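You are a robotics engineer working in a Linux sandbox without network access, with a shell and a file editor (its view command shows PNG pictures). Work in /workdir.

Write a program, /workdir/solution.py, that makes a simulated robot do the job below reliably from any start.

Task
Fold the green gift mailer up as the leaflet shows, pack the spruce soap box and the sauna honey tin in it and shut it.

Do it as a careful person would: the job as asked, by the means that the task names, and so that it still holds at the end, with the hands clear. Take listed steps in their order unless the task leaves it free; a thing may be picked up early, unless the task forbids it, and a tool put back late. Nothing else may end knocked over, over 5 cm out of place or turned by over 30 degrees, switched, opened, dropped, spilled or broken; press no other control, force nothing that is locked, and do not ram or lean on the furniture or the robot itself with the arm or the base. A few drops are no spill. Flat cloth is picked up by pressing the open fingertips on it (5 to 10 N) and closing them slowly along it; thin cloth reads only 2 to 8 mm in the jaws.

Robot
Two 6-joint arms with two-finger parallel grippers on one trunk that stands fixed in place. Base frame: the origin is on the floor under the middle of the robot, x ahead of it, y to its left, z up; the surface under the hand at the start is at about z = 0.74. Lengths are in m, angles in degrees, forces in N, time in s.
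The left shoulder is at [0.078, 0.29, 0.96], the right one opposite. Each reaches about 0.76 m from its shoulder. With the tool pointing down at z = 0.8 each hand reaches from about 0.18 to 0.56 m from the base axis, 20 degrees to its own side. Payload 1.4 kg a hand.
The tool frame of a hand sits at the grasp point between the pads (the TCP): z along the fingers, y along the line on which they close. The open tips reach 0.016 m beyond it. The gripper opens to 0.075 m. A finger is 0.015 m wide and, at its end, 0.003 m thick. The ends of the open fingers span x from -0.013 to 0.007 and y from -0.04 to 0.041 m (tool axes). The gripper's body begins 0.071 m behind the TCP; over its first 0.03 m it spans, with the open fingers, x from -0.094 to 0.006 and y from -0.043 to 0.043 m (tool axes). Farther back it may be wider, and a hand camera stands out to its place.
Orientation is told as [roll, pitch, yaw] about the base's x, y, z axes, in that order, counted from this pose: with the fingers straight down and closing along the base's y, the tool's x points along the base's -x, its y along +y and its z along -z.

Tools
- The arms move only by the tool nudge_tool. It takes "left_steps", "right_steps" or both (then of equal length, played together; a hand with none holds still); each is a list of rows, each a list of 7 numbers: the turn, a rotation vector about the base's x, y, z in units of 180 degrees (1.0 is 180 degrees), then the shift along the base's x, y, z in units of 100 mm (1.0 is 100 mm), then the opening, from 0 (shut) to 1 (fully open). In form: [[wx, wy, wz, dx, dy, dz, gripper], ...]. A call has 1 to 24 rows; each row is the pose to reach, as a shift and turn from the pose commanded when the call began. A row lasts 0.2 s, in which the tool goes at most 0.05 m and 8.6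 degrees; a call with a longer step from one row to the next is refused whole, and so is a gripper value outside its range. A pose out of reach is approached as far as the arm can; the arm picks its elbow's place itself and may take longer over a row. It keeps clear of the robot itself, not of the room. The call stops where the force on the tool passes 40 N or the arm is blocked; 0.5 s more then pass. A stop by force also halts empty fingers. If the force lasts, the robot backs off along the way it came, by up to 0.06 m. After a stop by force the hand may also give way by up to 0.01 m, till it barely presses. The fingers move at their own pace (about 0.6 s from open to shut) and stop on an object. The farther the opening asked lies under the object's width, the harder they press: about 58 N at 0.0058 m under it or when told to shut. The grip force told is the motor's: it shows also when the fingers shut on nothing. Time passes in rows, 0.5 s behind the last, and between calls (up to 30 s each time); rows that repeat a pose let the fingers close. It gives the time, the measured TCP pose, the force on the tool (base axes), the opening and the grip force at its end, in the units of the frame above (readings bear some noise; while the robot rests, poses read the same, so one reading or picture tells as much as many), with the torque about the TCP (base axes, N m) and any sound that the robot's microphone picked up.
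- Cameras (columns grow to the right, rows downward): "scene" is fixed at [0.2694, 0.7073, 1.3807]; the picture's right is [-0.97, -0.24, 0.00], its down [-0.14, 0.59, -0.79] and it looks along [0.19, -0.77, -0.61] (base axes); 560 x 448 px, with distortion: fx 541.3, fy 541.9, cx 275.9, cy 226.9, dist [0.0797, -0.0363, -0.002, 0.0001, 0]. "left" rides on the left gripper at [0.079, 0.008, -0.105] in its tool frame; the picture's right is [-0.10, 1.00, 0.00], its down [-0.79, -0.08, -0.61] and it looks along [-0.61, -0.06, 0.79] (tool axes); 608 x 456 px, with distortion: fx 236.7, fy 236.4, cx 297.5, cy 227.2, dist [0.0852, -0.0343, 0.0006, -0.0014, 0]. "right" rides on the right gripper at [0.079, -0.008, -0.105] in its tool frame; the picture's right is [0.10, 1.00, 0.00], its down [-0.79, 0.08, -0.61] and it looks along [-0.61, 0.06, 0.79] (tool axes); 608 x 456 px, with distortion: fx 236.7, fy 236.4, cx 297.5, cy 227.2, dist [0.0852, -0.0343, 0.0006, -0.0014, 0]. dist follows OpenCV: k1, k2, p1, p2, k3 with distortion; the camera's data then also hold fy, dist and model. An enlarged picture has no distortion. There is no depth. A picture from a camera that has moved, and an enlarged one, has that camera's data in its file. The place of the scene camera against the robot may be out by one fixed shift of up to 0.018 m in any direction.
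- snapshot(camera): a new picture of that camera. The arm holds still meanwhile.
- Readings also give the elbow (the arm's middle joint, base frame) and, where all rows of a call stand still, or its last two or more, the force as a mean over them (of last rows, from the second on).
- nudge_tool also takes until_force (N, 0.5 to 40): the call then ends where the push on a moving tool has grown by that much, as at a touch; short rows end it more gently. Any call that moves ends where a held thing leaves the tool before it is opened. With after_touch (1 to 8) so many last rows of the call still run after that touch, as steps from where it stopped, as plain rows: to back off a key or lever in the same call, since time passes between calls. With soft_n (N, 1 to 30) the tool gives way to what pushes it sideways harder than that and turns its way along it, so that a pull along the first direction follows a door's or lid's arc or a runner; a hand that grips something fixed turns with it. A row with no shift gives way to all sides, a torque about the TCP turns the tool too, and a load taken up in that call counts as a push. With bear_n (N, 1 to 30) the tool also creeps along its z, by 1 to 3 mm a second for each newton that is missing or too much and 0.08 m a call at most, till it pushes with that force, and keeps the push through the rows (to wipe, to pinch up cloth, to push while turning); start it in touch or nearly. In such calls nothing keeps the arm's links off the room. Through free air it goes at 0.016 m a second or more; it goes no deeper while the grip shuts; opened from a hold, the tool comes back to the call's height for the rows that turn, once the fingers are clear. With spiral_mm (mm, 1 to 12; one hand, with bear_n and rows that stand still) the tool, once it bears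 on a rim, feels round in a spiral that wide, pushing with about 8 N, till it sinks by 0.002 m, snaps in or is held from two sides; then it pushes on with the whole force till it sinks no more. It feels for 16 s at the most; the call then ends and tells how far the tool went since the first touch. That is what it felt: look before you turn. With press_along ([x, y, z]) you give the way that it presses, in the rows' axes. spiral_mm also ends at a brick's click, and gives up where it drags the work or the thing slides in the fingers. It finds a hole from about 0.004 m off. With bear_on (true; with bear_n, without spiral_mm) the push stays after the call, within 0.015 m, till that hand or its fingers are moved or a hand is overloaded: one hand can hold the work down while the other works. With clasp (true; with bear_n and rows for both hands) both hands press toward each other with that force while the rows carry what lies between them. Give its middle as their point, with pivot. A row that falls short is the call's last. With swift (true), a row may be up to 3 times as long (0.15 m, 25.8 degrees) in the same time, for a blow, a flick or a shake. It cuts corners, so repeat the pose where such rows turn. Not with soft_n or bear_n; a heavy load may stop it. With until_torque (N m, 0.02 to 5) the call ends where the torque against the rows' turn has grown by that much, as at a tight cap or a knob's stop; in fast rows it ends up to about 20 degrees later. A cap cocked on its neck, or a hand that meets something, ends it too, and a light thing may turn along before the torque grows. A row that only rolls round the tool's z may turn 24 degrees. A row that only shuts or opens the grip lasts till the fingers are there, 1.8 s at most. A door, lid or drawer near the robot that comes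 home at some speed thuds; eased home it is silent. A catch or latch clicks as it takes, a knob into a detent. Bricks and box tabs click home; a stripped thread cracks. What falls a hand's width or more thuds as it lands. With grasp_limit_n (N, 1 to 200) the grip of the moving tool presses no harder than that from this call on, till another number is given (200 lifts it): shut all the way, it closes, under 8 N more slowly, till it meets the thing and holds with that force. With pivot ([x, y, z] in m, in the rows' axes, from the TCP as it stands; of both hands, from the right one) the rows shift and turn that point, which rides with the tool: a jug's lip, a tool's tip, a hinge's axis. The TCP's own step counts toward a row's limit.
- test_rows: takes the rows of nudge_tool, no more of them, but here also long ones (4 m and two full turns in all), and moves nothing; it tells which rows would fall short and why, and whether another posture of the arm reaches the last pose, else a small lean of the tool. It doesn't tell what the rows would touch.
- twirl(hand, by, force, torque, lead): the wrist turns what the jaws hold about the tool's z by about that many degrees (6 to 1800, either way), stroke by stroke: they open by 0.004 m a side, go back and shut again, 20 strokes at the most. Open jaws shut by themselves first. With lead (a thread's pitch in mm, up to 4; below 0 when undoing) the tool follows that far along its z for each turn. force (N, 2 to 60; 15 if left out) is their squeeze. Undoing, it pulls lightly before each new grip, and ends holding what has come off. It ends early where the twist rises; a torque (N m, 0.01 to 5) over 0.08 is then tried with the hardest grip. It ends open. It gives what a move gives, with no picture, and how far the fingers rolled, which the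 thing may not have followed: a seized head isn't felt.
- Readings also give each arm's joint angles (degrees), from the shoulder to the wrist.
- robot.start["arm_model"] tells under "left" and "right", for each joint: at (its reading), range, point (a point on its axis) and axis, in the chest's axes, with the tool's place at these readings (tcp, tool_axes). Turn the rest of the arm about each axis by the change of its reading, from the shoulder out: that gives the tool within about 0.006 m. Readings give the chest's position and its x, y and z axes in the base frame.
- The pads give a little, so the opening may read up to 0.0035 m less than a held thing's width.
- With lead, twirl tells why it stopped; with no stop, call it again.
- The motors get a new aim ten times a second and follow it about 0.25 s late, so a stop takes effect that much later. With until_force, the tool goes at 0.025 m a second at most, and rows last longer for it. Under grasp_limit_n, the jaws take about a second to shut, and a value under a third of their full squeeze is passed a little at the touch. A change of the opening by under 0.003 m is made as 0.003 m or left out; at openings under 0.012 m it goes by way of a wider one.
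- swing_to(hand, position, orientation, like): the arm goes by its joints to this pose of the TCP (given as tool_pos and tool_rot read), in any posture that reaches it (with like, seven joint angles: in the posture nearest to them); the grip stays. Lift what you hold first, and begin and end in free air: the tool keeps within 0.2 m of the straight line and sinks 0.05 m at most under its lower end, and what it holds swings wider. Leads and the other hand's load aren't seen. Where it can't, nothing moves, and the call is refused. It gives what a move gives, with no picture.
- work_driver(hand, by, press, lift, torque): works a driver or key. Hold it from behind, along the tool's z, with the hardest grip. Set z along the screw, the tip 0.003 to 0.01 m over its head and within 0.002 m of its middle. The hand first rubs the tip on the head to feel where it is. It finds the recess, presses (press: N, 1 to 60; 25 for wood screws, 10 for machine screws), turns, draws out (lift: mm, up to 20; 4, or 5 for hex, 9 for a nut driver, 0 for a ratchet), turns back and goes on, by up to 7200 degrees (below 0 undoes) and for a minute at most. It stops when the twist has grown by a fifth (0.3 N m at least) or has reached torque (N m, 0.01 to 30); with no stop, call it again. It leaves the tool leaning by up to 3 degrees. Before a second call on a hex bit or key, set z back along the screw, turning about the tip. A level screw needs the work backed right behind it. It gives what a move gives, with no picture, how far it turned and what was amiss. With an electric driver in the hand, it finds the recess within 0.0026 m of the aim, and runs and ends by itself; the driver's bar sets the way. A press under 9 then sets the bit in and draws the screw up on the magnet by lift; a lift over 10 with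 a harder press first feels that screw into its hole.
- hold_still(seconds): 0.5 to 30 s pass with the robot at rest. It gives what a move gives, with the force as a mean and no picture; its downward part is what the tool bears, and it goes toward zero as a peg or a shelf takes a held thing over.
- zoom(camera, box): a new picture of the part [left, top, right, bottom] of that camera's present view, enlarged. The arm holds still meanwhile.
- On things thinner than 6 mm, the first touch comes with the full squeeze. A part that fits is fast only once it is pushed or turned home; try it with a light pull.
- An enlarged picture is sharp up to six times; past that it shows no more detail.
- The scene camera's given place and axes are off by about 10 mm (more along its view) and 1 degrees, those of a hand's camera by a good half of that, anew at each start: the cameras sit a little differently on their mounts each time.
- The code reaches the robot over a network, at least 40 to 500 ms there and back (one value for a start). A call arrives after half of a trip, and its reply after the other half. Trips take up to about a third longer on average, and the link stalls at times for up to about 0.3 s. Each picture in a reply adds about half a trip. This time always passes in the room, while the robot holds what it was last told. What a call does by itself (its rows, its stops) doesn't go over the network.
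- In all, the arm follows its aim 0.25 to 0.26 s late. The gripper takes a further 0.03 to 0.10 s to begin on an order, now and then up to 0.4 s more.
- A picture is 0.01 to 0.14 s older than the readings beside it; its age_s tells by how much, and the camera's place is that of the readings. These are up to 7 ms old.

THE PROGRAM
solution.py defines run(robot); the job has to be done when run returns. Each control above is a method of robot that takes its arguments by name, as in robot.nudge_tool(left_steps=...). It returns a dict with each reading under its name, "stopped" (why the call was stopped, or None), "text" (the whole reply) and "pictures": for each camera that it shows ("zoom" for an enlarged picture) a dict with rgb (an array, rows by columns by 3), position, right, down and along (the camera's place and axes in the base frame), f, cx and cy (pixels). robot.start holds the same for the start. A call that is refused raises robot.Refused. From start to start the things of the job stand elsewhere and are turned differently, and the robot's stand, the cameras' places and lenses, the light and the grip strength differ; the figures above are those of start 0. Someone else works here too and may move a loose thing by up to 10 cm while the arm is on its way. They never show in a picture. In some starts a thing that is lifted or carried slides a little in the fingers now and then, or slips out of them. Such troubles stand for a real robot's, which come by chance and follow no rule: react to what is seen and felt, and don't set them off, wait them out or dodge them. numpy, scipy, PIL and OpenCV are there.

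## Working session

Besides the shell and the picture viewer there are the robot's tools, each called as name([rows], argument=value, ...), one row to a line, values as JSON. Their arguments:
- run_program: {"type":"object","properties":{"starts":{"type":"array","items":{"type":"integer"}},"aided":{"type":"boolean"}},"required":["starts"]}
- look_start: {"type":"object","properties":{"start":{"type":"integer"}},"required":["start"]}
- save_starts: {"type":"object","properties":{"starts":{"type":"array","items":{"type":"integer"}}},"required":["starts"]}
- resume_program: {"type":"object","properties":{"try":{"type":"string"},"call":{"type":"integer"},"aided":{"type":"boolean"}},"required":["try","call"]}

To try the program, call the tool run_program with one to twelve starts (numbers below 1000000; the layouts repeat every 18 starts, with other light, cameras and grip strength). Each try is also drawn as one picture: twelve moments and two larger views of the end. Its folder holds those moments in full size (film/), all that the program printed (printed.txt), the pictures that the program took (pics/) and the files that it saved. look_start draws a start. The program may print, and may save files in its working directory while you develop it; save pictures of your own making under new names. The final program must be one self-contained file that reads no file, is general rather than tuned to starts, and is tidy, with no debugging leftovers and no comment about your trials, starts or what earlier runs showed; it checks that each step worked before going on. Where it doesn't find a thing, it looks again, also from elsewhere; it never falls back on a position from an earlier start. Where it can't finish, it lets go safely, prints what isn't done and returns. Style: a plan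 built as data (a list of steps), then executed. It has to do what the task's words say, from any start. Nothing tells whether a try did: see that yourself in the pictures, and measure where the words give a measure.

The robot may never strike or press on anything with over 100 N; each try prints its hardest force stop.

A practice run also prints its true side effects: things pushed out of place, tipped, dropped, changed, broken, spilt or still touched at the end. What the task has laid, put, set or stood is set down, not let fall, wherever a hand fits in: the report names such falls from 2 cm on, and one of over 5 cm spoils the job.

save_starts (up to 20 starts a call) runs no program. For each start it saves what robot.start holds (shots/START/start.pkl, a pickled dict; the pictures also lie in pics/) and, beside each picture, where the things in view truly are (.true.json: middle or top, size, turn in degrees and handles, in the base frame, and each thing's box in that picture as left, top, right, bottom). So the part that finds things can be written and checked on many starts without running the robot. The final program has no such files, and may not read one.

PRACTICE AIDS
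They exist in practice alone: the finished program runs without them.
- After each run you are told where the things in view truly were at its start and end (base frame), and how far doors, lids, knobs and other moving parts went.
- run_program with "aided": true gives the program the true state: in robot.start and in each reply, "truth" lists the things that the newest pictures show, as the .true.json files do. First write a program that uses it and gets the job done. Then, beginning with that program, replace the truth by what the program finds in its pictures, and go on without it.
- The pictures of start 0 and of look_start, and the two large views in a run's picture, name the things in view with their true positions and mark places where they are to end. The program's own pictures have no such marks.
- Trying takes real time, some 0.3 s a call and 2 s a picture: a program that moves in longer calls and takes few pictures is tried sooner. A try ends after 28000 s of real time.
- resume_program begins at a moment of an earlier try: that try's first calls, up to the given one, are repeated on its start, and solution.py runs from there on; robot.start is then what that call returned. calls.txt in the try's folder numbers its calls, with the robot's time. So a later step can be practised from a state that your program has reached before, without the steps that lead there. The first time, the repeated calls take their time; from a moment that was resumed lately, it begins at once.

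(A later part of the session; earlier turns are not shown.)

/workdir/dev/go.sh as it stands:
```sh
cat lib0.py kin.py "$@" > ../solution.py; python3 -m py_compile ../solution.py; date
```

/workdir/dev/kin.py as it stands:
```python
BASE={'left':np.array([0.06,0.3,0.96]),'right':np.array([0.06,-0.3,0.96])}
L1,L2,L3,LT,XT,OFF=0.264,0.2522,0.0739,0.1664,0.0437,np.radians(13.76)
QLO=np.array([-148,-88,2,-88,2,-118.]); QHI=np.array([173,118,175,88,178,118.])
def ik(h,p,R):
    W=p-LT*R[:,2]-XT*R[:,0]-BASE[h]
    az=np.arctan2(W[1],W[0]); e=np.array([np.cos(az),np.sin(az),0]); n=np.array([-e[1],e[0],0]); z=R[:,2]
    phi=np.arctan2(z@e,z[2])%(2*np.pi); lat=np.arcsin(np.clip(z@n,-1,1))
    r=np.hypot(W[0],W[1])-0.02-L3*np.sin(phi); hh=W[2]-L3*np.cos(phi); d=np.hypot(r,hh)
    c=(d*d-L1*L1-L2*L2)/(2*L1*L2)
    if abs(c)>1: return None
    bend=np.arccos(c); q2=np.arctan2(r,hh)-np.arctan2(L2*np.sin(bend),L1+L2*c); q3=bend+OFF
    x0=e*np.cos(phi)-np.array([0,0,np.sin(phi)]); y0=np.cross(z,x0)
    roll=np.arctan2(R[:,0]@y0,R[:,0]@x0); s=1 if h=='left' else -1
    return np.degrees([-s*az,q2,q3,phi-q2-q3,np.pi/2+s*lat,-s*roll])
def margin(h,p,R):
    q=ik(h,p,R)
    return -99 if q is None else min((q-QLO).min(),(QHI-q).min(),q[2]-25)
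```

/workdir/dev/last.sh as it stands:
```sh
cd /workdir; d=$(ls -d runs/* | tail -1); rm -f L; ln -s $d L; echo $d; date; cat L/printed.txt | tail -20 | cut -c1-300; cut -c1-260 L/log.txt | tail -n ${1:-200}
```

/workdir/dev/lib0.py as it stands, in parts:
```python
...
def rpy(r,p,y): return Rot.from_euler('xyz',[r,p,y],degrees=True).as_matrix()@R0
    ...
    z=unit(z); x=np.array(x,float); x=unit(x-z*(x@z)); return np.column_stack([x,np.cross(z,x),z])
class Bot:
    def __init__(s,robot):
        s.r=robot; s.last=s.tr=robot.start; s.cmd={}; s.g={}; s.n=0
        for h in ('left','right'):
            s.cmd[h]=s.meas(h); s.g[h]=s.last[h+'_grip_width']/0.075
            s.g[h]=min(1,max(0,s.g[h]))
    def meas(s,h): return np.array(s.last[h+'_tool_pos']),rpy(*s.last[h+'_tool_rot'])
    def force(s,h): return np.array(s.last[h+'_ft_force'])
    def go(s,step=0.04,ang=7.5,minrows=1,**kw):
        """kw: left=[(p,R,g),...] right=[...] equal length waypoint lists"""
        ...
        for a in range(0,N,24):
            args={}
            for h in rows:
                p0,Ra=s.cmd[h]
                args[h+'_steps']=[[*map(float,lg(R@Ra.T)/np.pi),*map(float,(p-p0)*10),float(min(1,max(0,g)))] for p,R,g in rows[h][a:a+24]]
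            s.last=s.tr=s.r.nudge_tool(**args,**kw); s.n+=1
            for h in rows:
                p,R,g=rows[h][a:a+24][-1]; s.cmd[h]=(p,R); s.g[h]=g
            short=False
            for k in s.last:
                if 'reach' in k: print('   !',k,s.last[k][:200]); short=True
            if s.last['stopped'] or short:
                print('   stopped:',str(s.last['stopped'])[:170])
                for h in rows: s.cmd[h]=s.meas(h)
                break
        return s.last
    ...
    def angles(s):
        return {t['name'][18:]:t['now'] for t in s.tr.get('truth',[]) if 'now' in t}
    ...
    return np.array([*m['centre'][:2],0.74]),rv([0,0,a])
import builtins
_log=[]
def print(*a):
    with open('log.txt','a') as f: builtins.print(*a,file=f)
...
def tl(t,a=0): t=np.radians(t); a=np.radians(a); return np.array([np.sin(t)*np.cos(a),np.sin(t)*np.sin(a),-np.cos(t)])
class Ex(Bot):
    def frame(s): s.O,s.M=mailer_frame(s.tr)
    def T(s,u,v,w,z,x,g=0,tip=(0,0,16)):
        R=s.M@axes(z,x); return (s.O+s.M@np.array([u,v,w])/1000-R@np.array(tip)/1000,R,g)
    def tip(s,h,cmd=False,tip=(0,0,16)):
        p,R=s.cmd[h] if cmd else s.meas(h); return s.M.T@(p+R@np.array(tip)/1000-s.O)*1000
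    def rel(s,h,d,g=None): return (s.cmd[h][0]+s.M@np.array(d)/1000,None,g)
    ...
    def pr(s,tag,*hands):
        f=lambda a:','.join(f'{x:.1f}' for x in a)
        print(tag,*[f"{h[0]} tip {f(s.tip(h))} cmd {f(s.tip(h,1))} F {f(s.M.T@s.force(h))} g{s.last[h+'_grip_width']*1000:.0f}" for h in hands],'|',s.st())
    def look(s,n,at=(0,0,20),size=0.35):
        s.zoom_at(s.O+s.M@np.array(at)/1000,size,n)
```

View /workdir/v/m.png

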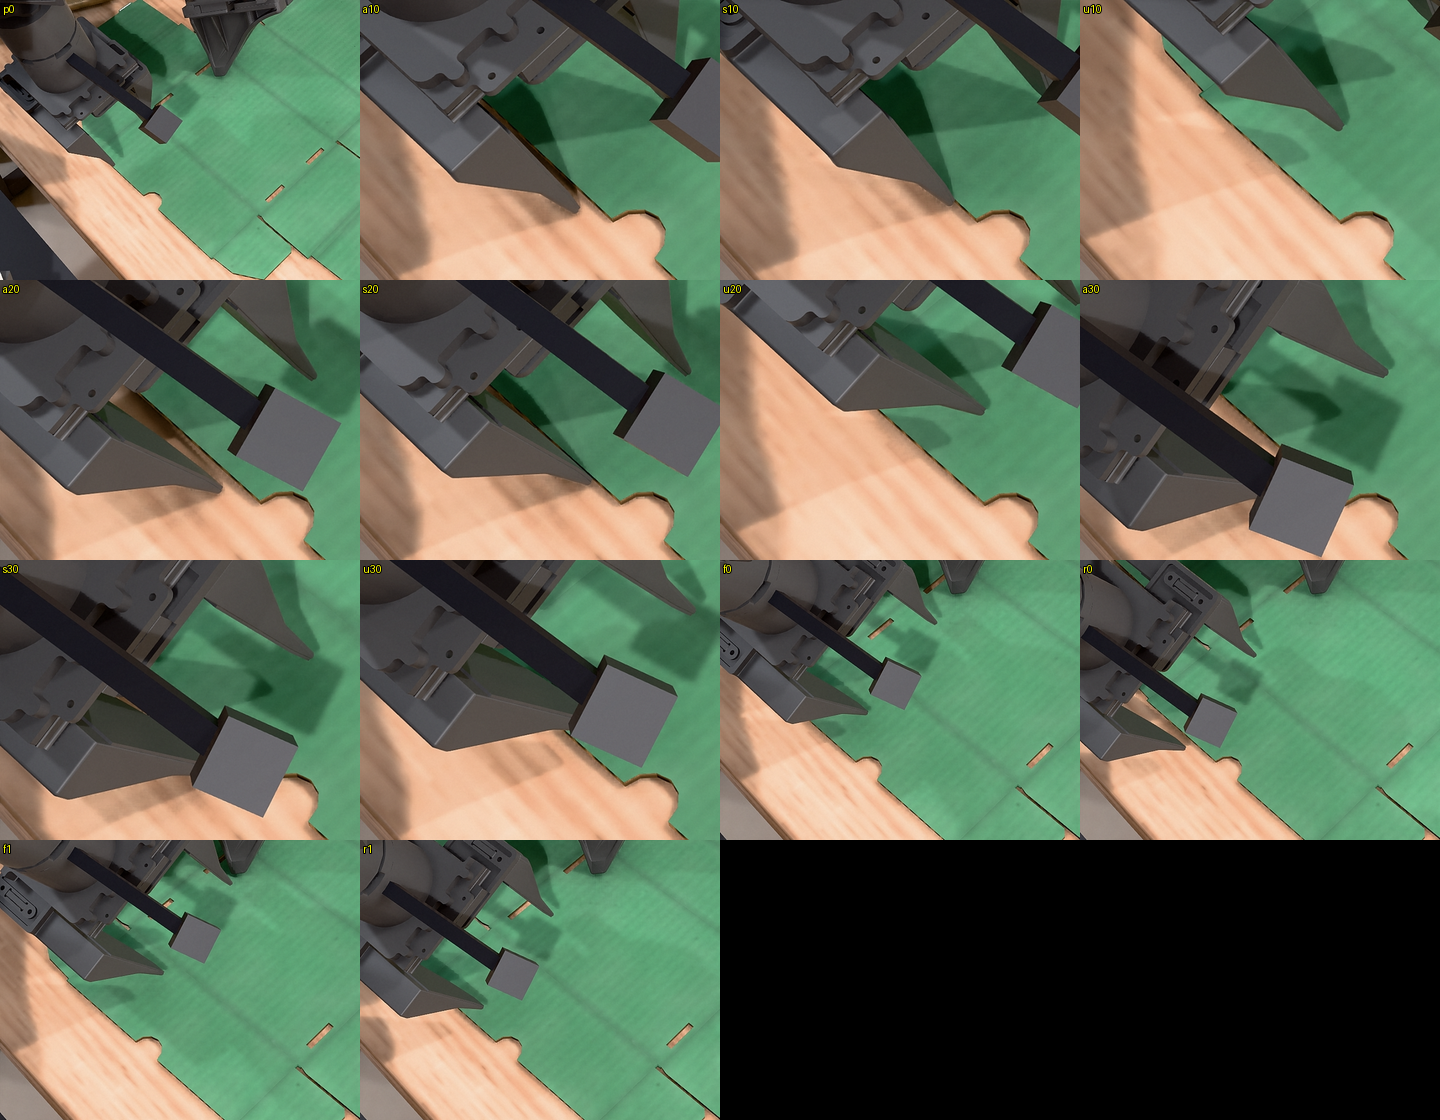

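```bash
cd /workdir/dev; cat >> kin.py <<'E'
def fk(h,q,jac=False):
    q=np.radians(q); s=1 if h=='left' else -1; az=-s*q[0]; e=np.array([np.cos(az),np.sin(az),0]); n=np.array([-e[1],e[0],0]); up=np.array([0,0,1.])
    d=lambda a:e*np.sin(a)+up*np.cos(a)
    P2=BASE[h]+0.02*e; P3=P2+L1*d(q[1]); P4=P3+L2*d(q[1]+q[2]-OFF); phi=q[1]+q[2]+q[3]; W=P4+L3*d(phi)
    lat=s*(q[4]-np.pi/2); z=d(phi)*np.cos(lat)+n*np.sin(lat); x0=d(phi+np.pi/2); roll=-s*q[5]
    x=x0*np.cos(roll)+np.cross(z,x0)*np.sin(roll); R=np.column_stack([x,np.cross(z,x),z]); p=W+LT*z+XT*x
    if not jac: return p,R
    return p,R,np.array([BASE[h],P2,P3,P4,W,W]),np.array([-s*up,n,n,n,s*x0,-s*z])
KP=np.array([80,80,80,40,10,10.])
def loaded(h,p,R,at,F):
    q=ik(h,p,R); _,_,P,A=fk(h,q,True)
    tau=np.cross(A,at-P)@F
    return fk(h,q+np.degrees(tau/KP))
E
python3 - <<'E'
exec(open('lib0.py').read().split('import builtins')[0]); exec(open('kin.py').read())
for h in ('left','right'):
    q=np.array([20,30,120,20,70,40.]); p,R,P,A=fk(h,q,True); print(ik(h,p,R))
    for i in range(6):
        dq=np.zeros(6); dq[i]=0.01; p2,R2=fk(h,q+dq); print(np.abs((p2-p)/np.radians(.01)-np.cross(A[i],p-P[i])).max().round(3),end=' ')
s=open('lib0.py').read()
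s=s.replace("            short=False\n","            short=False\n            REC.append((dict(s.cmd),{k:v for k,v in s.last.items() if k not in('pictures','text')},kw)); pickle.dump(REC,open('rec.pkl','wb'))\n").replace("class Bot:","REC=[]\nclass Bot:")
open('lib0.py','w').write(s)
E
cat > e2.py <<'E'
def run(robot):
    b=Ex(robot); b.frame(); T=b.T
    zl=tl(20,-90); xl=[0,1,0]
    g=0.6; tp=(0,g*37.5,16); X=[0,-1,0]
    def TF(h,u,v,w,z,x,g,tp,F):
        p,R,g=T(u,v,w,z,x,g,tp); return (*loaded(h,p,R,p+R@np.array(tp)/1000,b.M@np.array(F,float)),g)
    b.go(left=T(30,40,60,zl,xl),right=T(-125,30,60,tl(10),X,g,tp))
    b.go(left=T(30,40,5,zl,xl),minrows=4); b.go(left=TF('left',30,40,5,zl,xl,0,(0,0,16),(0,0,-25)),minrows=3); b.pr('hold','left'); b.look('p0',(-60,0,0))
    b.tip=lambda h,cmd=False: Ex.tip(b,h,cmd,tp if h=='right' else (0,0,16))
    for t,F in ((10,8),(25,8),(10,14)):
        print(t,F)
        b.go(right=T(-115,30,12,tl(t),X,g,tp),minrows=3); b.pr('a','right')
        b.go(right=T(-115,30,0,tl(t),X,g,tp),minrows=4); b.pr('touch','right')
        w=b.tip('right')[2]+0.7
        b.go(right=TF('right',-114,30,w,tl(t),X,g,tp,(F,0,-1)),minrows=4); b.pr('push','right'); b.look(f's{t}_{F}',(-110,30,0),0.12)
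        for k in (4,8,14,22): b.go(right=TF('right',-114+60-np.sqrt(3600-k*k),30,w+k,tl(t),X,g,tp,(F*(1-k/30),0,2)),minrows=1); b.pr('up','right')
        b.look(f'u{t}_{F}',(-110,30,0),0.12); b.pr('seen')
        if b.angles().get('front wall',0)>8: break
        b.go(right=b.rel('right',(-40,0,0)),minrows=2); b.pr('back','right')
    g=1;tp=(0,g*37.5,16)
    for k,(u,w) in enumerate(((-75,25),(-55,30))):
        b.go(right=T(u,30,w,tl(t),X,g,tp),minrows=4); b.pr('fold','right'); b.look(f'f{k}',(-60,0,0),0.25)
        b.go(right=T(u-35,30,w,tl(t),X,g,tp),minrows=3); b.pr('rel','right'); b.look(f'r{k}',(-60,0,0),0.25)
E
sh go.sh e2.py
```

```text
[ 20.  30. 120.  20.  70.  40.]
0.0 0.0 0.0 0.0 0.266 0.0 [ 20.  30. 120.  20.  70.  40.]
0.0 0.0 0.0 0.0 0.266 0.0 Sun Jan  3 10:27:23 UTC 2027
```

run_program(starts=[17], aided=true)

```text
start 17: the program ran to its end; ended at 46 s after 42 calls; force stops 0; side effects: none; picture: runs/009_start17/film.png
truly, at the start (base frame, m): green gift mailer middle [0.384, -0.171, 0.741], turned -88.0 degrees; spruce soap box middle [0.39, 0.144, 0.753], turned -112.0 degrees; green gift mailer inside top [0.388, -0.171, 0.743], turned -88.0 degrees; sauna honey tin middle [0.474, 0.103, 0.753], turned -122.0 degrees; water jug middle [0.485, 0.67, 0.912], turned -70.0 degrees; green gift mailer front wall middle [0.3, -0.174, 0.741], turned to 0.0 degrees (shut 90.0, open 0.0); green gift mailer left front ear middle [0.297, -0.065, 0.741], turned to -0.0 degrees (shut 90.0, open 0.0); green gift mailer left outer wall middle [0.38, -0.052, 0.741], turned to -0.0 degrees (shut 90.0, open 0.0); green gift mailer right front ear middle [0.305, -0.283, 0.741], turned to -0.0 degrees (shut 90.0, open 0.0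); green gift mailer left wall top middle [0.378, -0.018, 0.741], turned to 0.0 degrees (shut 90.0, open 0.0); green gift mailer back wall middle [0.468, -0.168, 0.741], turned to -0.0 degrees (shut 90.0, open 0.0); green gift mailer right outer wall middle [0.388, -0.29, 0.741], turned to -0.0 degrees (shut 90.0, open 0.0); green gift mailer left inner wall middle [0.377, 0.015, 0.741], turned to 0.0 degrees (shut 90.0, open 0.0); green gift mailer left back ear middle [0.463, -0.059, 0.741], turned to 0.0 degrees (shut 90.0, open 0.0); green gift mailer right wall top middle [0.389, -0.324, 0.741], turned to 0.0 degrees (shut 90.0, open 0.0); green gift mailer right back ear middle [0.471, -0.277, 0.741], turned to 0.0 degrees (shut 90.0, open 0.0)
truly, at the end (base frame, m): green gift mailer middle [0.392, -0.167, 0.742], turned -90.0 degrees; spruce soap box middle [0.39, 0.144, 0.753], turned -112.0 degrees; green gift mailer inside top [0.396, -0.167, 0.743], turned -90.0 degrees; sauna honey tin middle [0.474, 0.103, 0.753], turned -122.0 degrees; green gift mailer front wall middle [0.308, -0.167, 0.742], turned to -0.0 degrees (shut 90.0, open 0.0); green gift mailer left outer wall middle [0.392, -0.048, 0.742], turned to -0.0 degrees (shut 90.0, open 0.0); green gift mailer left front ear middle [0.309, -0.059, 0.742], turned to 0.0 degrees (shut 90.0, open 0.0); green gift mailer left back ear middle [0.475, -0.059, 0.742], turned to 0.0 degrees (shut 90.0, open 0.0); green gift mailer back wall middle [0.476, -0.167, 0.742], turned to -0.0 degrees (shut 90.0, open 0.0); green gift mailer left wall top middle [0.392, -0.015, 0.742], turned to -0.0 degrees (shut 90.0, open 0.0); green gift mailer left inner wall middle [0.392, 0.019, 0.742], turned to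 -0.0 degrees (shut 90.0, open 0.0); green gift mailer left lid wing middle [0.56, -0.068, 0.742], turned to 0.0 degrees (shut 90.0, open 0.0); green gift mailer lid middle [0.559, -0.167, 0.742], turned to 0.0 degrees (shut 90.0, open 0.0); green gift mailer right front ear middle [0.309, -0.276, 0.742], turned to 0.0 degrees (shut 90.0, open 0.0); green gift mailer right back ear middle [0.475, -0.276, 0.742], turned to 0.0 degrees (shut 90.0, open 0.0); green gift mailer right outer wall middle [0.392, -0.286, 0.742], turned to 0.0 degrees (shut 90.0, open 0.0)
truly, parts that move: green gift mailer front wall turns from 90 (shut) to 0 (open) degrees: 0 at the start, 0 to 0 on the way, -0 at the end; green gift mailer left front ear turns from 90 (shut) to 0 (open) degrees: -0 at the start, -0 to -0 on the way, 0 at the end; green gift mailer left outer wall turns from 90 (shut) to 0 (open) degrees: -0 at the start, -0 to -0 on the way, -0 at the end; green gift mailer right front ear turns from 90 (shut) to 0 (open) degrees: -0 at the start, -0 to -0 on the way, 0 at the end; green gift mailer left wall top turns from 90 (shut) to 0 (open) degrees: 0 at the start, 0 to 0 on the way, -0 at the end; green gift mailer back wall turns from 90 (shut) to 0 (open) degrees: -0 at the start, -0 to -0 on the way, -0 at the end; green gift mailer right outer wall turns from 90 (shut) to 0 (open) degrees: -0 at the start, -0 to -0 on the way, 0 at the end; green gift mailer left inner wall turns from 90 (shut) to 0 (open) degrees: 0 at the start, 0 to 0 on the way, -0 at the end
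```

```bash
cd /workdir/dev; sh last.sh; cat > kfit.py <<'E'
exec(open('lib0.py').read().split('import builtins')[0]); exec(open('kin.py').read())
import sys
D={'left':[],'right':[]}
for f in sys.argv[1:]:
  for cmd,r,kw in pickle.load(open(f,'rb')):
    if r['stopped'] or kw: continue
    for h in D:
        p,R=np.array(r[h+'_tool_pos']),rpy(*r[h+'_tool_rot']); q=ik(h,p,R); qc=ik(h,*cmd[h])
        if qc is None or q is None: continue
        _,_,P,A=fk(h,q,True); tau=-(np.cross(A,p-P)@r[h+'_ft_force']+A@r[h+'_ft_torque'])
        D[h].append((np.radians(qc-q),tau))
for h in D:
    d=np.array(D[h])
    for j in range(6):
        k,c=np.polyfit(d[:,0,j],d[:,1,j],1); print(h,j,round(k,1),round(c,2),'res',np.std(d[:,1,j]-k*d[:,0,j]-c).round(2),'tau range',d[:,1,j].min().round(2),d[:,1,j].max().round(2))
E
python3 kfit.py ../L/rec.pkl
```

```text
runs/009_start17
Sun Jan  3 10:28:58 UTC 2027
   ! left hand out of reach, approached as far as the arm can row 4 (row 4: the arm would meet the other arm; short by 0.01 m and 0.0 degrees)
   stopped: None
   ! left hand out of reach, approached as far as the arm can row 1 (row 1: the arm would meet the other arm; short by 0.035 m and 4.0 degrees)
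   stopped: None
hold l tip 29.8,40.2,16.4 cmd 29.8,40.2,16.4 F -1.3,1.7,1.3 g0 |  M[0 0 1] y-88 t0
10 8
a r tip -119.0,28.1,12.7 cmd -115.0,30.0,12.0 F -0.4,-0.7,1.6 g45 |  M[0 0 1] y-88 t0
touch r tip -117.2,29.7,1.3 cmd -115.0,30.0,0.0 F -0.7,0.0,1.2 g45 |  M[0 0 1] y-88 t0
push r tip -103.4,52.9,5.7 cmd -100.9,56.9,7.4 F -0.4,0.1,-2.5 g45 |  M[8 4 2] y-90 t0
up r tip -100.2,56.3,11.3 cmd -101.1,57.1,13.3 F 0.5,0.8,-2.3 g45 |  M[8 4 2] y-90 t0
up r tip -101.8,55.1,14.8 cmd -102.6,53.3,16.3 F 2.6,2.4,-1.8 g45 |  M[8 4 2] y-90 t0
up r tip -104.2,49.2,18.8 cmd -104.3,47.5,20.9 F 0.3,0.1,-2.2 g45 |  M[8 4 2] y-90 t0
   ! right hand out of reach, approached as far as the arm can row 1 (row 1: the arm would meet the other arm; short by 0.008 m and 2.0 degrees)
   stopped: None
up r tip -104.2,47.6,20.6 cmd -104.2,47.6,20.6 F 0.9,0.9,-1.9 g45 |  M[8 4 2] y-90 t0
seen |  M[8 4 2] y-90 t0
back r tip -146.5,45.8,20.7 cmd -144.2,47.6,20.6 F 1.7,2.2,-0.6 g45 |  M[8 4 2] y-90 t0
25 8
a r tip -120.7,28.3,12.6 cmd -115.0,30.0,12.0 F 0.7,-1.2,1.7 g45 |  M[8 4 2] y-90 t0
touch r tip -117.3,27.0,2.5 cmd -115.0,30.0,0.0 F -3.1,0.6,11.0 g45 |  M[8 4 2] y-90 t0
push r tip -107.1,49.0,8.3 cmd -106.0,54.5,6.5 F -0.3,0.6,-2.0 g45 |  M[8 4 2] y-90 t0
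up r tip -105.2,55.3,14.0 cmd -106.2,57.0,12.0 F -0.0,2.0,-1.8 g45 |  M[8 4 2] y-90 t0
up r tip -106.3,52.9,16.6 cmd -107.0,53.3,15.4 F 0.1,-0.5,-1.9 g45 |  M[8 4 2] y-90 t0
up r tip -108.4,49.9,20.8 cmd -107.5,48.0,20.6 F 1.4,1.5,-1.7 g45 |  M[8 4 2] y-90 t0
up r tip -107.8,42.6,27.7 cmd -107.0,41.0,27.6 F -0.3,0.1,-1.8 g45 |  M[8 4 2] y-90 t0
seen |  M[8 4 2] y-90 t0
back r tip -147.1,41.6,28.1 cmd -147.0,41.0,27.6 F 0.7,1.4,-2.1 g45 |  M[8 4 2] y-90 t0
10 14
a r tip -110.5,29.5,14.7 cmd -115.0,30.0,12.0 F -0.8,-0.9,0.3 g45 |  M[8 4 2] y-90 t0
touch r tip -115.9,26.7,3.6 cmd -115.0,30.0,0.0 F -0.2,-0.3,1.8 g45 |  M[8 4 2] y-90 t0
   ! right hand out of reach, approached as far as the arm can row 4 (row 4: the arm would meet the other arm; short by 0.015 m and 3.0 degrees)
   stopped: None
push r tip -101.0,59.5,12.1 cmd -101.0,59.5,12.1 F -0.4,1.0,-1.9 g45 |  M[8 4 2] y-90 t0
   ! right hand out of reach, approached as far as the arm can row 1 (row 1: the arm would meet the other arm; short by 0.019 m and 4.0 degrees)
   stopped: None
up r tip -101.0,59.6,12.1 cmd -101.0,59.6,12.1 F 0.6,0.1,-2.3 g45 |  M[8 4 2] y-90 t0
   ! right hand out of reach, approached as far as the arm can row 1 (row 1: the arm would meet the other arm; short by 0.016 m and 2.0 degrees)
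   stopped: None
up r tip -101.0,59.6,12.1 cmd -101.0,59.6,12.1 F 0.2,0.9,-1.4 g45 |  M[8 4 2] y-90 t0
   ! right hand out of reach, approached as far as the arm can row 1 (row 1: the arm would meet the other arm; short by 0.014 m and 0.0 degrees)
   stopped: None
up r tip -101.0,59.6,12.1 cmd -101.0,59.6,12.1 F -1.0,-0.2,-3.1 g45 |  M[8 4 2] y-90 t0
   ! right hand out of reach, approached as far as the arm can row 1 (row 1: the arm would meet the other arm; short by 0.023 m and 3.0 degrees)
   stopped: None
up r tip -101.0,59.6,12.1 cmd -101.0,59.6,12.1 F 0.8,1.0,-2.6 g45 |  M[8 4 2] y-90 t0
seen |  M[8 4 2] y-90 t0
back r tip -142.2,61.1,12.5 cmd -141.0,59.6,12.1 F 1.4,1.4,-1.7 g45 |  M[8 4 2] y-90 t0
   ! right hand out of reach, approached as far as the arm can row 2 (row 2: the arm would meet the other arm; short by 0.004 m and 0.0 degrees)
   stopped: None
fold r tip -115.7,53.3,17.6 cmd -115.7,53.3,17.6 F -2.2,-1.9,0.7 g60 |  M[8 4 2] y-90 t0
   ! right hand out of reach, approached as far as the arm can row 1 (row 1: the arm would meet the other arm; short by 0.008 m and 2.0 degrees)
   stopped: None
rel r tip -117.0,50.8,17.2 cmd -117.0,50.8,17.2 F -2.3,-1.1,-0.1 g75 |  M[8 4 2] y-90 t0
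   ! right hand out of reach, approached as far as the arm can row 1 (row 1: the arm would meet the other arm; short by 0.017 m and 1.0 degrees)
   stopped: None
fold r tip -117.0,50.8,17.2 cmd -117.0,50.8,17.2 F -2.8,-1.6,1.0 g75 |  M[8 4 2] y-90 t0
   ! right hand out of reach, approached as far as the arm can row 1 (row 1: the arm would meet the other arm; short by 0.011 m and 2.0 degrees)
   stopped: None
rel r tip -117.0,50.8,17.2 cmd -117.0,50.8,17.2 F -2.0,-2.2,0.8 g75 |  M[8 4 2] y-90 t0
left 0 -112.0 -0.1 res 0.28 tau range -0.64 0.55
left 1 1.5 -0.02 res 0.32 tau range -0.7 1.2
left 2 5.6 -0.55 res 0.29 tau range -1.11 0.85
left 3 -20.2 -0.73 res 0.1 tau range -1.33 0.33
left 4 -0.1 -0.02 res 0.09 tau range -0.21 0.2
left 5 -2.8 -0.13 res 0.03 tau range -0.21 -0.02
right 0 -1.1 -0.06 res 0.18 tau range -0.58 0.33
right 1 2.7 -0.13 res 0.54 tau range -1.09 2.15
right 2 6.6 0.07 res 0.48 tau range -1.13 1.26
right 3 -3.2 0.04 res 0.3 tau range -0.7 0.87
right 4 0.8 -0.07 res 0.14 tau range -0.32 0.28
right 5 1.7 0.0 res 0.05 tau range -0.16 0.11
```

```bash
cd /workdir/dev; sed -i 's/np.array(\[-s\*up,n,n,n,s\*x0,-s\*z\])/np.array([-s*up,n,n,n,-s*x0,-s*z])/' kin.py; python3 kfit.py ../L/rec.pkl
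python3 - <<'E'
s=open('lib0.py').read()
s=s.replace("print('   !',k,s.last[k][:200])","print('   !',k[:5],s.last[k][:100])").replace("print('   stopped:',str(s.last['stopped'])[:170])","if s.last['stopped']: print('   stopped:',str(s.last['stopped'])[:110])")
s+='''    def TF(s,h,u,v,w,z,x,g,tp,F):
        p,R,g=s.T(u,v,w,z,x,g,tp); return (*loaded(h,p,R,p+R@np.array(tp)/1000,s.M@np.array(F,float)),g)
'''
open('lib0.py','w').write(s)
E
cat > e2.py <<'E'
def run(robot):
    b=Ex(robot); b.frame(); T=b.T; TF=b.TF
    zl=tl(30,-45); xl=[-1,1,0]
    g=0.6; tp=(0,-g*37.5,16); X=[-1,0,0]
    b.go(left=T(80,40,60,zl,xl),right=T(80,-140,60,tl(10,90),X,g,tp))
    b.go(left=T(80,40,8,zl,xl),minrows=4); b.go(left=TF('left',80,40,8,zl,xl,0,(0,0,16),(0,0,-22)),minrows=3); b.pr('hold','left'); b.look('p0',(80,-80,0))
    b.tip=lambda h,cmd=False: Ex.tip(b,h,cmd,tp if h=='right' else (0,0,16))
    for t,F in ((10,6),(25,6),(10,12)):
        print(t,F); z=tl(t,90)
        b.go(right=T(80,-139,12,z,X,g,tp),minrows=3); b.pr('a','right')
        b.go(right=T(80,-139,-2,z,X,g,tp),minrows=4); b.pr('touch','right')
        w=b.tip('right')[2]+0.7
        b.go(right=TF('right',80,-135,w,z,X,g,tp,(0,F,-1)),minrows=4); b.pr('push','right'); b.look(f's{t}_{F}',(80,-120,0),0.12)
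        for k in (4,8,14,22): b.go(right=TF('right',80,-135+50-np.sqrt(2500-k*k),w+k,z,X,g,tp,(0,F*(1-k/30),2)),minrows=1); b.pr('up','right')
        b.look(f'u{t}_{F}',(80,-120,0),0.12); b.pr('seen')
        if b.angles().get('right back ear',0)>8: break
        b.go(right=b.rel('right',(0,-40,0)),minrows=2); b.pr('back','right')
    g=1;tp=(0,-g*37.5,16)
    for k,(v,w) in enumerate(((-105,22),(-87,25))):
        b.go(right=T(80,v,w,z,X,g,tp),minrows=4); b.pr('fold','right'); b.look(f'f{k}',(80,-80,0),0.25)
        b.go(right=T(80,v-35,w,z,X,g,tp),minrows=3); b.pr('rel','right'); b.look(f'r{k}',(80,-80,0),0.25)
E
sh go.sh e2.py
```

```text
left 0 -112.0 -0.1 res 0.28 tau range -0.64 0.55
left 1 1.5 -0.02 res 0.32 tau range -0.7 1.2
left 2 5.6 -0.55 res 0.29 tau range -1.11 0.85
left 3 -20.2 -0.73 res 0.1 tau range -1.33 0.33
left 4 0.1 0.02 res 0.09 tau range -0.2 0.21
left 5 -2.8 -0.13 res 0.03 tau range -0.21 -0.02
right 0 -1.1 -0.06 res 0.18 tau range -0.58 0.33
right 1 2.7 -0.13 res 0.54 tau range -1.09 2.15
right 2 6.6 0.07 res 0.48 tau range -1.13 1.26
right 3 -3.2 0.04 res 0.3 tau range -0.7 0.87
right 4 -0.8 0.07 res 0.14 tau range -0.28 0.32
right 5 1.7 0.0 res 0.05 tau range -0.16 0.11
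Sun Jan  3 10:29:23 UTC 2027
```

run_program(starts=[13], aided=true)

```text
start 13: the program ran to its end; ended at 40 s after 42 calls; force stops 1, the hardest at 64 N; side effects: gift box back is still touched; picture: runs/010_start13/film.png
truly, at the start (base frame, m): green gift mailer middle [0.351, -0.133, 0.741], turned -106.0 degrees; spruce soap box middle [0.27, 0.183, 0.753], turned -91.0 degrees; green gift mailer inside top [0.355, -0.134, 0.743], turned -106.0 degrees; sauna honey tin middle [0.363, 0.175, 0.753], turned -101.0 degrees; green gift mailer front wall middle [0.27, -0.11, 0.741], turned to 0.0 degrees (shut 90.0, open 0.0); green gift mailer left front ear middle [0.3, -0.006, 0.741], turned to -0.0 degrees (shut 90.0, open 0.0); green gift mailer left outer wall middle [0.383, -0.018, 0.741], turned to -0.0 degrees (shut 90.0, open 0.0); green gift mailer back wall middle [0.432, -0.156, 0.741], turned to -0.0 degrees (shut 90.0, open 0.0); green gift mailer right front ear middle [0.241, -0.215, 0.741], turned to -0.0 degrees (shut 90.0, open 0.0); green gift mailer right outer wall middle [0.318, -0.247, 0.741], turned to -0.0 degrees (shut 90.0, open 0.0); green gift mailer left wall top middle [0.392, 0.014, 0.741], turned to 0.0 degrees (shut 90.0, open 0.0); green gift mailer left back ear middle [0.46, -0.051, 0.741], turned to 0.0 degrees (shut 90.0, open 0.0); small order tray middle [0.315, 0.179, 0.745], turned -95.0 degrees; green gift mailer right wall top middle [0.309, -0.28, 0.741], turned to 0.0 degrees (shut 90.0, open 0.0); green gift mailer right back ear middle [0.401, -0.26, 0.741], turned to 0.0 degrees (shut 90.0, open 0.0); green gift mailer left inner wall middle [0.401, 0.046, 0.741], turned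 to 0.0 degrees (shut 90.0, open 0.0)
truly, at the end (base frame, m): green gift mailer middle [0.352, -0.134, 0.742], turned -106.0 degrees; spruce soap box middle [0.27, 0.183, 0.753], turned -91.0 degrees; green gift mailer inside top [0.356, -0.135, 0.743], turned -106.0 degrees; sauna honey tin middle [0.363, 0.175, 0.753], turned -101.0 degrees; green gift mailer right back ear middle [0.402, -0.261, 0.742], turned to 0.0 degrees (shut 90.0, open 0.0); green gift mailer left back ear middle [0.461, -0.052, 0.742], turned to 0.1 degrees (shut 90.0, open 0.0); green gift mailer back wall middle [0.433, -0.157, 0.741], turned to 0.0 degrees (shut 90.0, open 0.0); green gift mailer left outer wall middle [0.384, -0.019, 0.742], turned to 0.0 degrees (shut 90.0, open 0.0); green gift mailer right outer wall middle [0.319, -0.248, 0.742], turned to 0.1 degrees (shut 90.0, open 0.0); green gift mailer right lid wing middle [0.486, -0.275, 0.742], turned to 0.0 degrees (shut 90.0, open 0.0); green gift mailer right wall top middle [0.31, -0.281, 0.742], turned to -0.0 degrees (shut 90.0, open 0.0); green gift mailer left lid wing middle [0.54, -0.084, 0.742], turned to 0.0 degrees (shut 90.0, open 0.0); green gift mailer lid middle [0.513, -0.179, 0.742], turned to 0.0 degrees (shut 90.0, open 0.0); green gift mailer left wall top middle [0.393, 0.013, 0.742], turned to -0.0 degrees (shut 90.0, open 0.0); green gift mailer right inner wall middle [0.301, -0.313, 0.742], turned to -0.0 degrees (shut 90.0, open 0.0); green gift mailer left inner wall middle [0.402, 0.045, 0.742], turned to -0.0 degrees (shut 90.0, open 0.0)
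truly, parts that move: green gift mailer front wall turns from 90 (shut) to 0 (open) degrees: 0 at the start, 0 to 0 on the way, 0 at the end; green gift mailer left front ear turns from 90 (shut) to 0 (open) degrees: -0 at the start, -0 to -0 on the way, -0 at the end; green gift mailer left outer wall turns from 90 (shut) to 0 (open) degrees: -0 at the start, -0 to -0 on the way, 0 at the end; green gift mailer back wall turns from 90 (shut) to 0 (open) degrees: -0 at the start, -0 to -0 on the way, 0 at the end; green gift mailer right front ear turns from 90 (shut) to 0 (open) degrees: -0 at the start, -0 to -0 on the way, -0 at the end; green gift mailer right outer wall turns from 90 (shut) to 0 (open) degrees: -0 at the start, -0 to 0.1 on the way, 0.1 at the end; green gift mailer left wall top turns from 90 (shut) to 0 (open) degrees: 0 at the start, 0 to 0 on the way, -0 at the end; green gift mailer left back ear turns from 90 (shut) to 0 (open) degrees: 0 at the start, 0 to 0.1 on the way, 0.1 at the end
```

```bash
cd /workdir/dev; sh last.sh; python3 kfit.py ../L/rec.pkl
```

```text
runs/010_start13
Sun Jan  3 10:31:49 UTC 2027
   stopped: stopped in row 4 (left hand): the force on the tool passed its limit at 64 N (the readings are from after the 
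hold l tip 76.0,39.7,10.8 cmd 76.0,39.7,10.8 F 1.3,0.7,9.9 g0 |  M[ 1 -1  2] y-106 t0
10 6
a r tip 75.3,-140.4,15.1 cmd 80.0,-139.0,12.0 F -0.7,0.2,1.1 g45 |  M[ 1 -1  2] y-106 t0
touch r tip 77.2,-140.1,0.7 cmd 80.0,-139.0,-2.0 F -0.8,-0.1,2.0 g45 |  M[ 1 -1  2] y-106 t0
push r tip 75.1,-111.6,5.5 cmd 76.9,-107.3,5.5 F 1.1,0.1,-0.2 g45 |  M[ 1 -1  2] y-106 t0
up r tip 80.0,-108.8,11.8 cmd 80.7,-108.6,13.5 F 1.4,-0.0,-2.6 g45 |  M[ 1 -1  2] y-106 t0
up r tip 80.0,-110.6,15.4 cmd 81.0,-111.9,16.7 F 1.4,0.4,-2.2 g45 |  M[ 1 -1  2] y-106 t0
up r tip 80.4,-114.4,21.1 cmd 81.4,-116.2,21.5 F 2.6,-0.1,-1.3 g45 |  M[ 1 -1  2] y-106 t0
up r tip 81.3,-119.0,27.1 cmd 81.8,-120.7,28.0 F 0.1,0.2,-1.9 g45 |  M[ 1 -1  2] y-106 t0
seen |  M[ 1 -1  2] y-106 t0
back r tip 80.4,-160.3,28.1 cmd 81.8,-160.7,28.0 F 2.8,-0.0,-0.9 g45 |  M[ 1 -1  2] y-106 t0
25 6
a r tip 76.2,-142.2,14.4 cmd 80.0,-139.0,12.0 F -0.5,-0.3,1.8 g45 |  M[ 1 -1  2] y-106 t0
touch r tip 77.3,-141.1,0.4 cmd 80.0,-139.0,-2.0 F -0.1,0.2,1.3 g45 |  M[ 1 -1  2] y-106 t0
push r tip 72.5,-115.4,7.1 cmd 76.1,-110.6,8.0 F 2.6,-0.3,-1.1 g45 |  M[ 1 -1  2] y-106 t0
up r tip 78.5,-113.5,14.4 cmd 79.8,-109.9,16.7 F -0.1,-0.3,-2.7 g45 |  M[ 1 -1  2] y-106 t0
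up r tip 78.8,-113.9,18.5 cmd 80.2,-112.8,19.5 F 0.5,0.2,-1.8 g45 |  M[ 1 -1  2] y-106 t0
up r tip 79.5,-115.4,23.0 cmd 80.8,-116.6,23.6 F 3.1,0.5,-2.5 g45 |  M[ 1 -1  2] y-106 t0
up r tip 80.5,-118.5,28.3 cmd 81.5,-120.3,29.3 F 0.8,-0.5,-3.2 g45 |  M[ 1 -1  2] y-106 t0
seen |  M[ 1 -1  2] y-106 t0
back r tip 82.9,-159.2,30.2 cmd 81.5,-160.3,29.3 F -1.9,0.2,0.0 g45 |  M[ 1 -1  2] y-106 t0
10 12
a r tip 77.3,-136.8,15.1 cmd 80.0,-139.0,12.0 F -2.2,-1.3,1.4 g45 |  M[ 1 -1  2] y-106 t0
touch r tip 77.0,-139.4,1.4 cmd 80.0,-139.0,-2.0 F -0.9,0.7,1.2 g45 |  M[ 1 -1  2] y-106 t0
push r tip 69.2,-86.0,12.4 cmd 73.6,-79.4,14.2 F 1.0,-0.1,-2.2 g45 |  M[ 1 -1  2] y-106 t0
up r tip 76.2,-84.4,20.3 cmd 77.9,-84.3,21.0 F 0.5,0.5,-2.4 g45 |  M[ 1 -1  2] y-106 t0
up r tip 76.8,-89.2,22.5 cmd 78.8,-91.3,22.7 F 2.7,-0.1,-1.6 g45 |  M[ 1 -1  2] y-106 t0
up r tip 77.4,-98.9,25.1 cmd 79.9,-101.1,25.7 F -0.4,-0.6,-2.7 g45 |  M[ 1 -1  2] y-106 t0
up r tip 80.5,-110.9,29.9 cmd 81.2,-113.1,30.3 F -0.1,0.3,-2.4 g45 |  M[ 1 -1  2] y-106 t0
seen |  M[ 1 -1  2] y-106 t0
back r tip 81.6,-151.8,30.7 cmd 81.2,-153.1,30.3 F 3.2,0.5,-1.3 g45 |  M[ 1 -1  2] y-106 t0
fold r tip 79.2,-104.6,23.4 cmd 80.0,-105.0,22.0 F -3.7,-1.7,1.0 g75 |  M[ 1 -1  2] y-106 t0
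rel r tip 76.5,-139.9,21.5 cmd 80.0,-140.0,22.0 F 2.8,1.3,-1.4 g75 |  M[ 1 -1  2] y-106 t0
fold r tip 80.6,-87.4,25.3 cmd 80.0,-87.0,25.0 F -2.6,-1.9,0.3 g75 |  M[ 1 -1  2] y-106 t0
rel r tip 76.6,-121.2,25.0 cmd 80.0,-122.0,25.0 F 3.0,2.4,-0.9 g75 |  M[ 1 -1  2] y-106 t0
left 0 186.1 0.5 res 0.28 tau range -0.15 0.89
left 1 -223.7 4.73 res 0.64 tau range -1.07 4.8
left 2 196.2 2.8 res 0.23 tau range -1.81 2.98
left 3 55.7 0.61 res 0.29 tau range -1.3 0.97
left 4 -3.5 -0.03 res 0.08 tau range -0.16 0.15
left 5 4.4 0.01 res 0.03 tau range -0.12 0.06
right 0 -6.5 0.06 res 0.2 tau range -0.33 0.47
right 1 41.6 -0.29 res 0.34 tau range -0.92 0.43
right 2 48.6 0.19 res 0.66 tau range -1.35 1.26
right 3 15.3 0.18 res 0.49 tau range -0.95 0.88
right 4 1.9 -0.06 res 0.14 tau range -0.34 0.24
right 5 4.0 0.05 res 0.04 tau range -0.12 0.14
```

```bash
cd /workdir/dev; cat > e3.py <<'E'
def run(robot):
    b=Ex(robot); b.O=np.array([0,0,0.74]); b.M=np.eye(3); T=b.T
    b.st=lambda:''
    for t,a in ((0,0),(30,90),(55,0)):
        L=lambda w:T(330,300,w,tl(t,-a),[-1,0,0] if a or not t else [0,1,0]); R=lambda w:T(380,-380,w,tl(t,a),[-1,0,0] if a or not t else [0,-1,0])
        b.go(left=L(50),right=R(50)); b.go(left=L(15),right=R(15),minrows=3); b.pr(f'== {t} {a}','left','right')
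        for h,f in (('left',L),('right',R)):
            for w in range(6,-40,-3 if t<20 else -5):
                b.go(**{h:f(w)},minrows=2); b.pr('d',h)
                if b.force(h)[2]>14: break
            for d in ((5,0,0),(-10,0,0),(5,0,0),(0,8,0),(0,-16,0),(0,8,0)):
                b.go(**{h:b.rel(h,d)},minrows=2); b.pr('s',h)
        b.go(left=L(50),right=R(50))
E
sh go.sh e3.py
```

```text
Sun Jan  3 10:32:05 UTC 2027
```

run_program(starts=[12])

```text
start 12: the program ran to its end; ended at 99 s after 85 calls; force stops 1, the hardest at 67 N; side effects: none; picture: runs/011_start12/film.png
truly, at the start (base frame, m): green gift mailer middle [0.388, -0.031, 0.741], turned -112.0 degrees; spruce soap box middle [0.525, 0.338, 0.753], turned -114.0 degrees; green gift mailer inside top [0.392, -0.033, 0.743], turned -112.0 degrees; sauna honey tin middle [0.607, 0.294, 0.753], turned -124.0 degrees; green gift mailer left front ear middle [0.352, 0.101, 0.741], turned to -0.0 degrees (shut 90.0, open 0.0); green gift mailer left inner wall middle [0.458, 0.141, 0.741], turned to 0.0 degrees (shut 90.0, open 0.0); green gift mailer right inner wall middle [0.318, -0.204, 0.741], turned to 0.0 degrees (shut 90.0, open 0.0); green gift mailer left wall top middle [0.445, 0.11, 0.741], turned to 0.0 degrees (shut 90.0, open 0.0); green gift mailer left outer wall middle [0.433, 0.079, 0.741], turned to -0.0 degrees (shut 90.0, open 0.0); green gift mailer right wall top middle [0.33, -0.173, 0.741], turned to 0.0 degrees (shut 90.0, open 0.0); green gift mailer front wall middle [0.31, 0.0, 0.741], turned to 0.0 degrees (shut 90.0, open 0.0); green gift mailer right outer wall middle [0.343, -0.142, 0.741], turned to -0.0 degrees (shut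 90.0, open 0.0); small order tray middle [0.565, 0.317, 0.745], turned -118.0 degrees; green gift mailer right back ear middle [0.424, -0.163, 0.741], turned to 0.0 degrees (shut 90.0, open 0.0); green gift mailer left back ear middle [0.506, 0.038, 0.741], turned to 0.0 degrees (shut 90.0, open 0.0); green gift mailer right front ear middle [0.27, -0.101, 0.741], turned to -0.0 degrees (shut 90.0, open 0.0)
truly, at the end (base frame, m): green gift mailer middle [0.388, -0.031, 0.741], turned -112.0 degrees; spruce soap box middle [0.525, 0.338, 0.753], turned -114.0 degrees; green gift mailer inside top [0.392, -0.033, 0.743], turned -112.0 degrees; sauna honey tin middle [0.607, 0.294, 0.753], turned -124.0 degrees; green gift mailer right inner wall middle [0.318, -0.204, 0.741], turned to 0.0 degrees (shut 90.0, open 0.0); green gift mailer left front ear middle [0.352, 0.101, 0.741], turned to -0.0 degrees (shut 90.0, open 0.0); green gift mailer left inner wall middle [0.458, 0.141, 0.741], turned to 0.0 degrees (shut 90.0, open 0.0); green gift mailer right wall top middle [0.33, -0.173, 0.741], turned to 0.0 degrees (shut 90.0, open 0.0); green gift mailer left wall top middle [0.445, 0.11, 0.741], turned to 0.0 degrees (shut 90.0, open 0.0); green gift mailer right back ear middle [0.424, -0.163, 0.741], turned to 0.0 degrees (shut 90.0, open 0.0); small order tray middle [0.565, 0.317, 0.745], turned -118.0 degrees; green gift mailer right lid wing middle [0.506, -0.187, 0.741], turned to 0.0 degrees (shut 90.0, open 0.0); green gift mailer right outer wall middle [0.343, -0.142, 0.741], turned to -0.0 degrees (shut 90.0, open 0.0); green gift mailer left outer wall middle [0.433, 0.079, 0.741], turned to -0.0 degrees (shut 90.0, open 0.0); green gift mailer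 right front ear middle [0.27, -0.101, 0.741], turned to -0.0 degrees (shut 90.0, open 0.0); green gift mailer front wall middle [0.31, 0.0, 0.741], turned to 0.0 degrees (shut 90.0, open 0.0)
truly, parts that move: green gift mailer left front ear turns from 90 (shut) to 0 (open) degrees: -0 at the start, -0 to -0 on the way, -0 at the end; green gift mailer left inner wall turns from 90 (shut) to 0 (open) degrees: 0 at the start, 0 to 0 on the way, 0 at the end; green gift mailer right inner wall turns from 90 (shut) to 0 (open) degrees: 0 at the start, 0 to 0 on the way, 0 at the end; green gift mailer left wall top turns from 90 (shut) to 0 (open) degrees: 0 at the start, 0 to 0 on the way, 0 at the end; green gift mailer left outer wall turns from 90 (shut) to 0 (open) degrees: -0 at the start, -0 to -0 on the way, -0 at the end; green gift mailer right wall top turns from 90 (shut) to 0 (open) degrees: 0 at the start, 0 to 0 on the way, 0 at the end; green gift mailer front wall turns from 90 (shut) to 0 (open) degrees: 0 at the start, 0 to 0 on the way, 0 at the end; green gift mailer right outer wall turns from 90 (shut) to 0 (open) degrees: -0 at the start, -0 to -0 on the way, -0 at the end
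```

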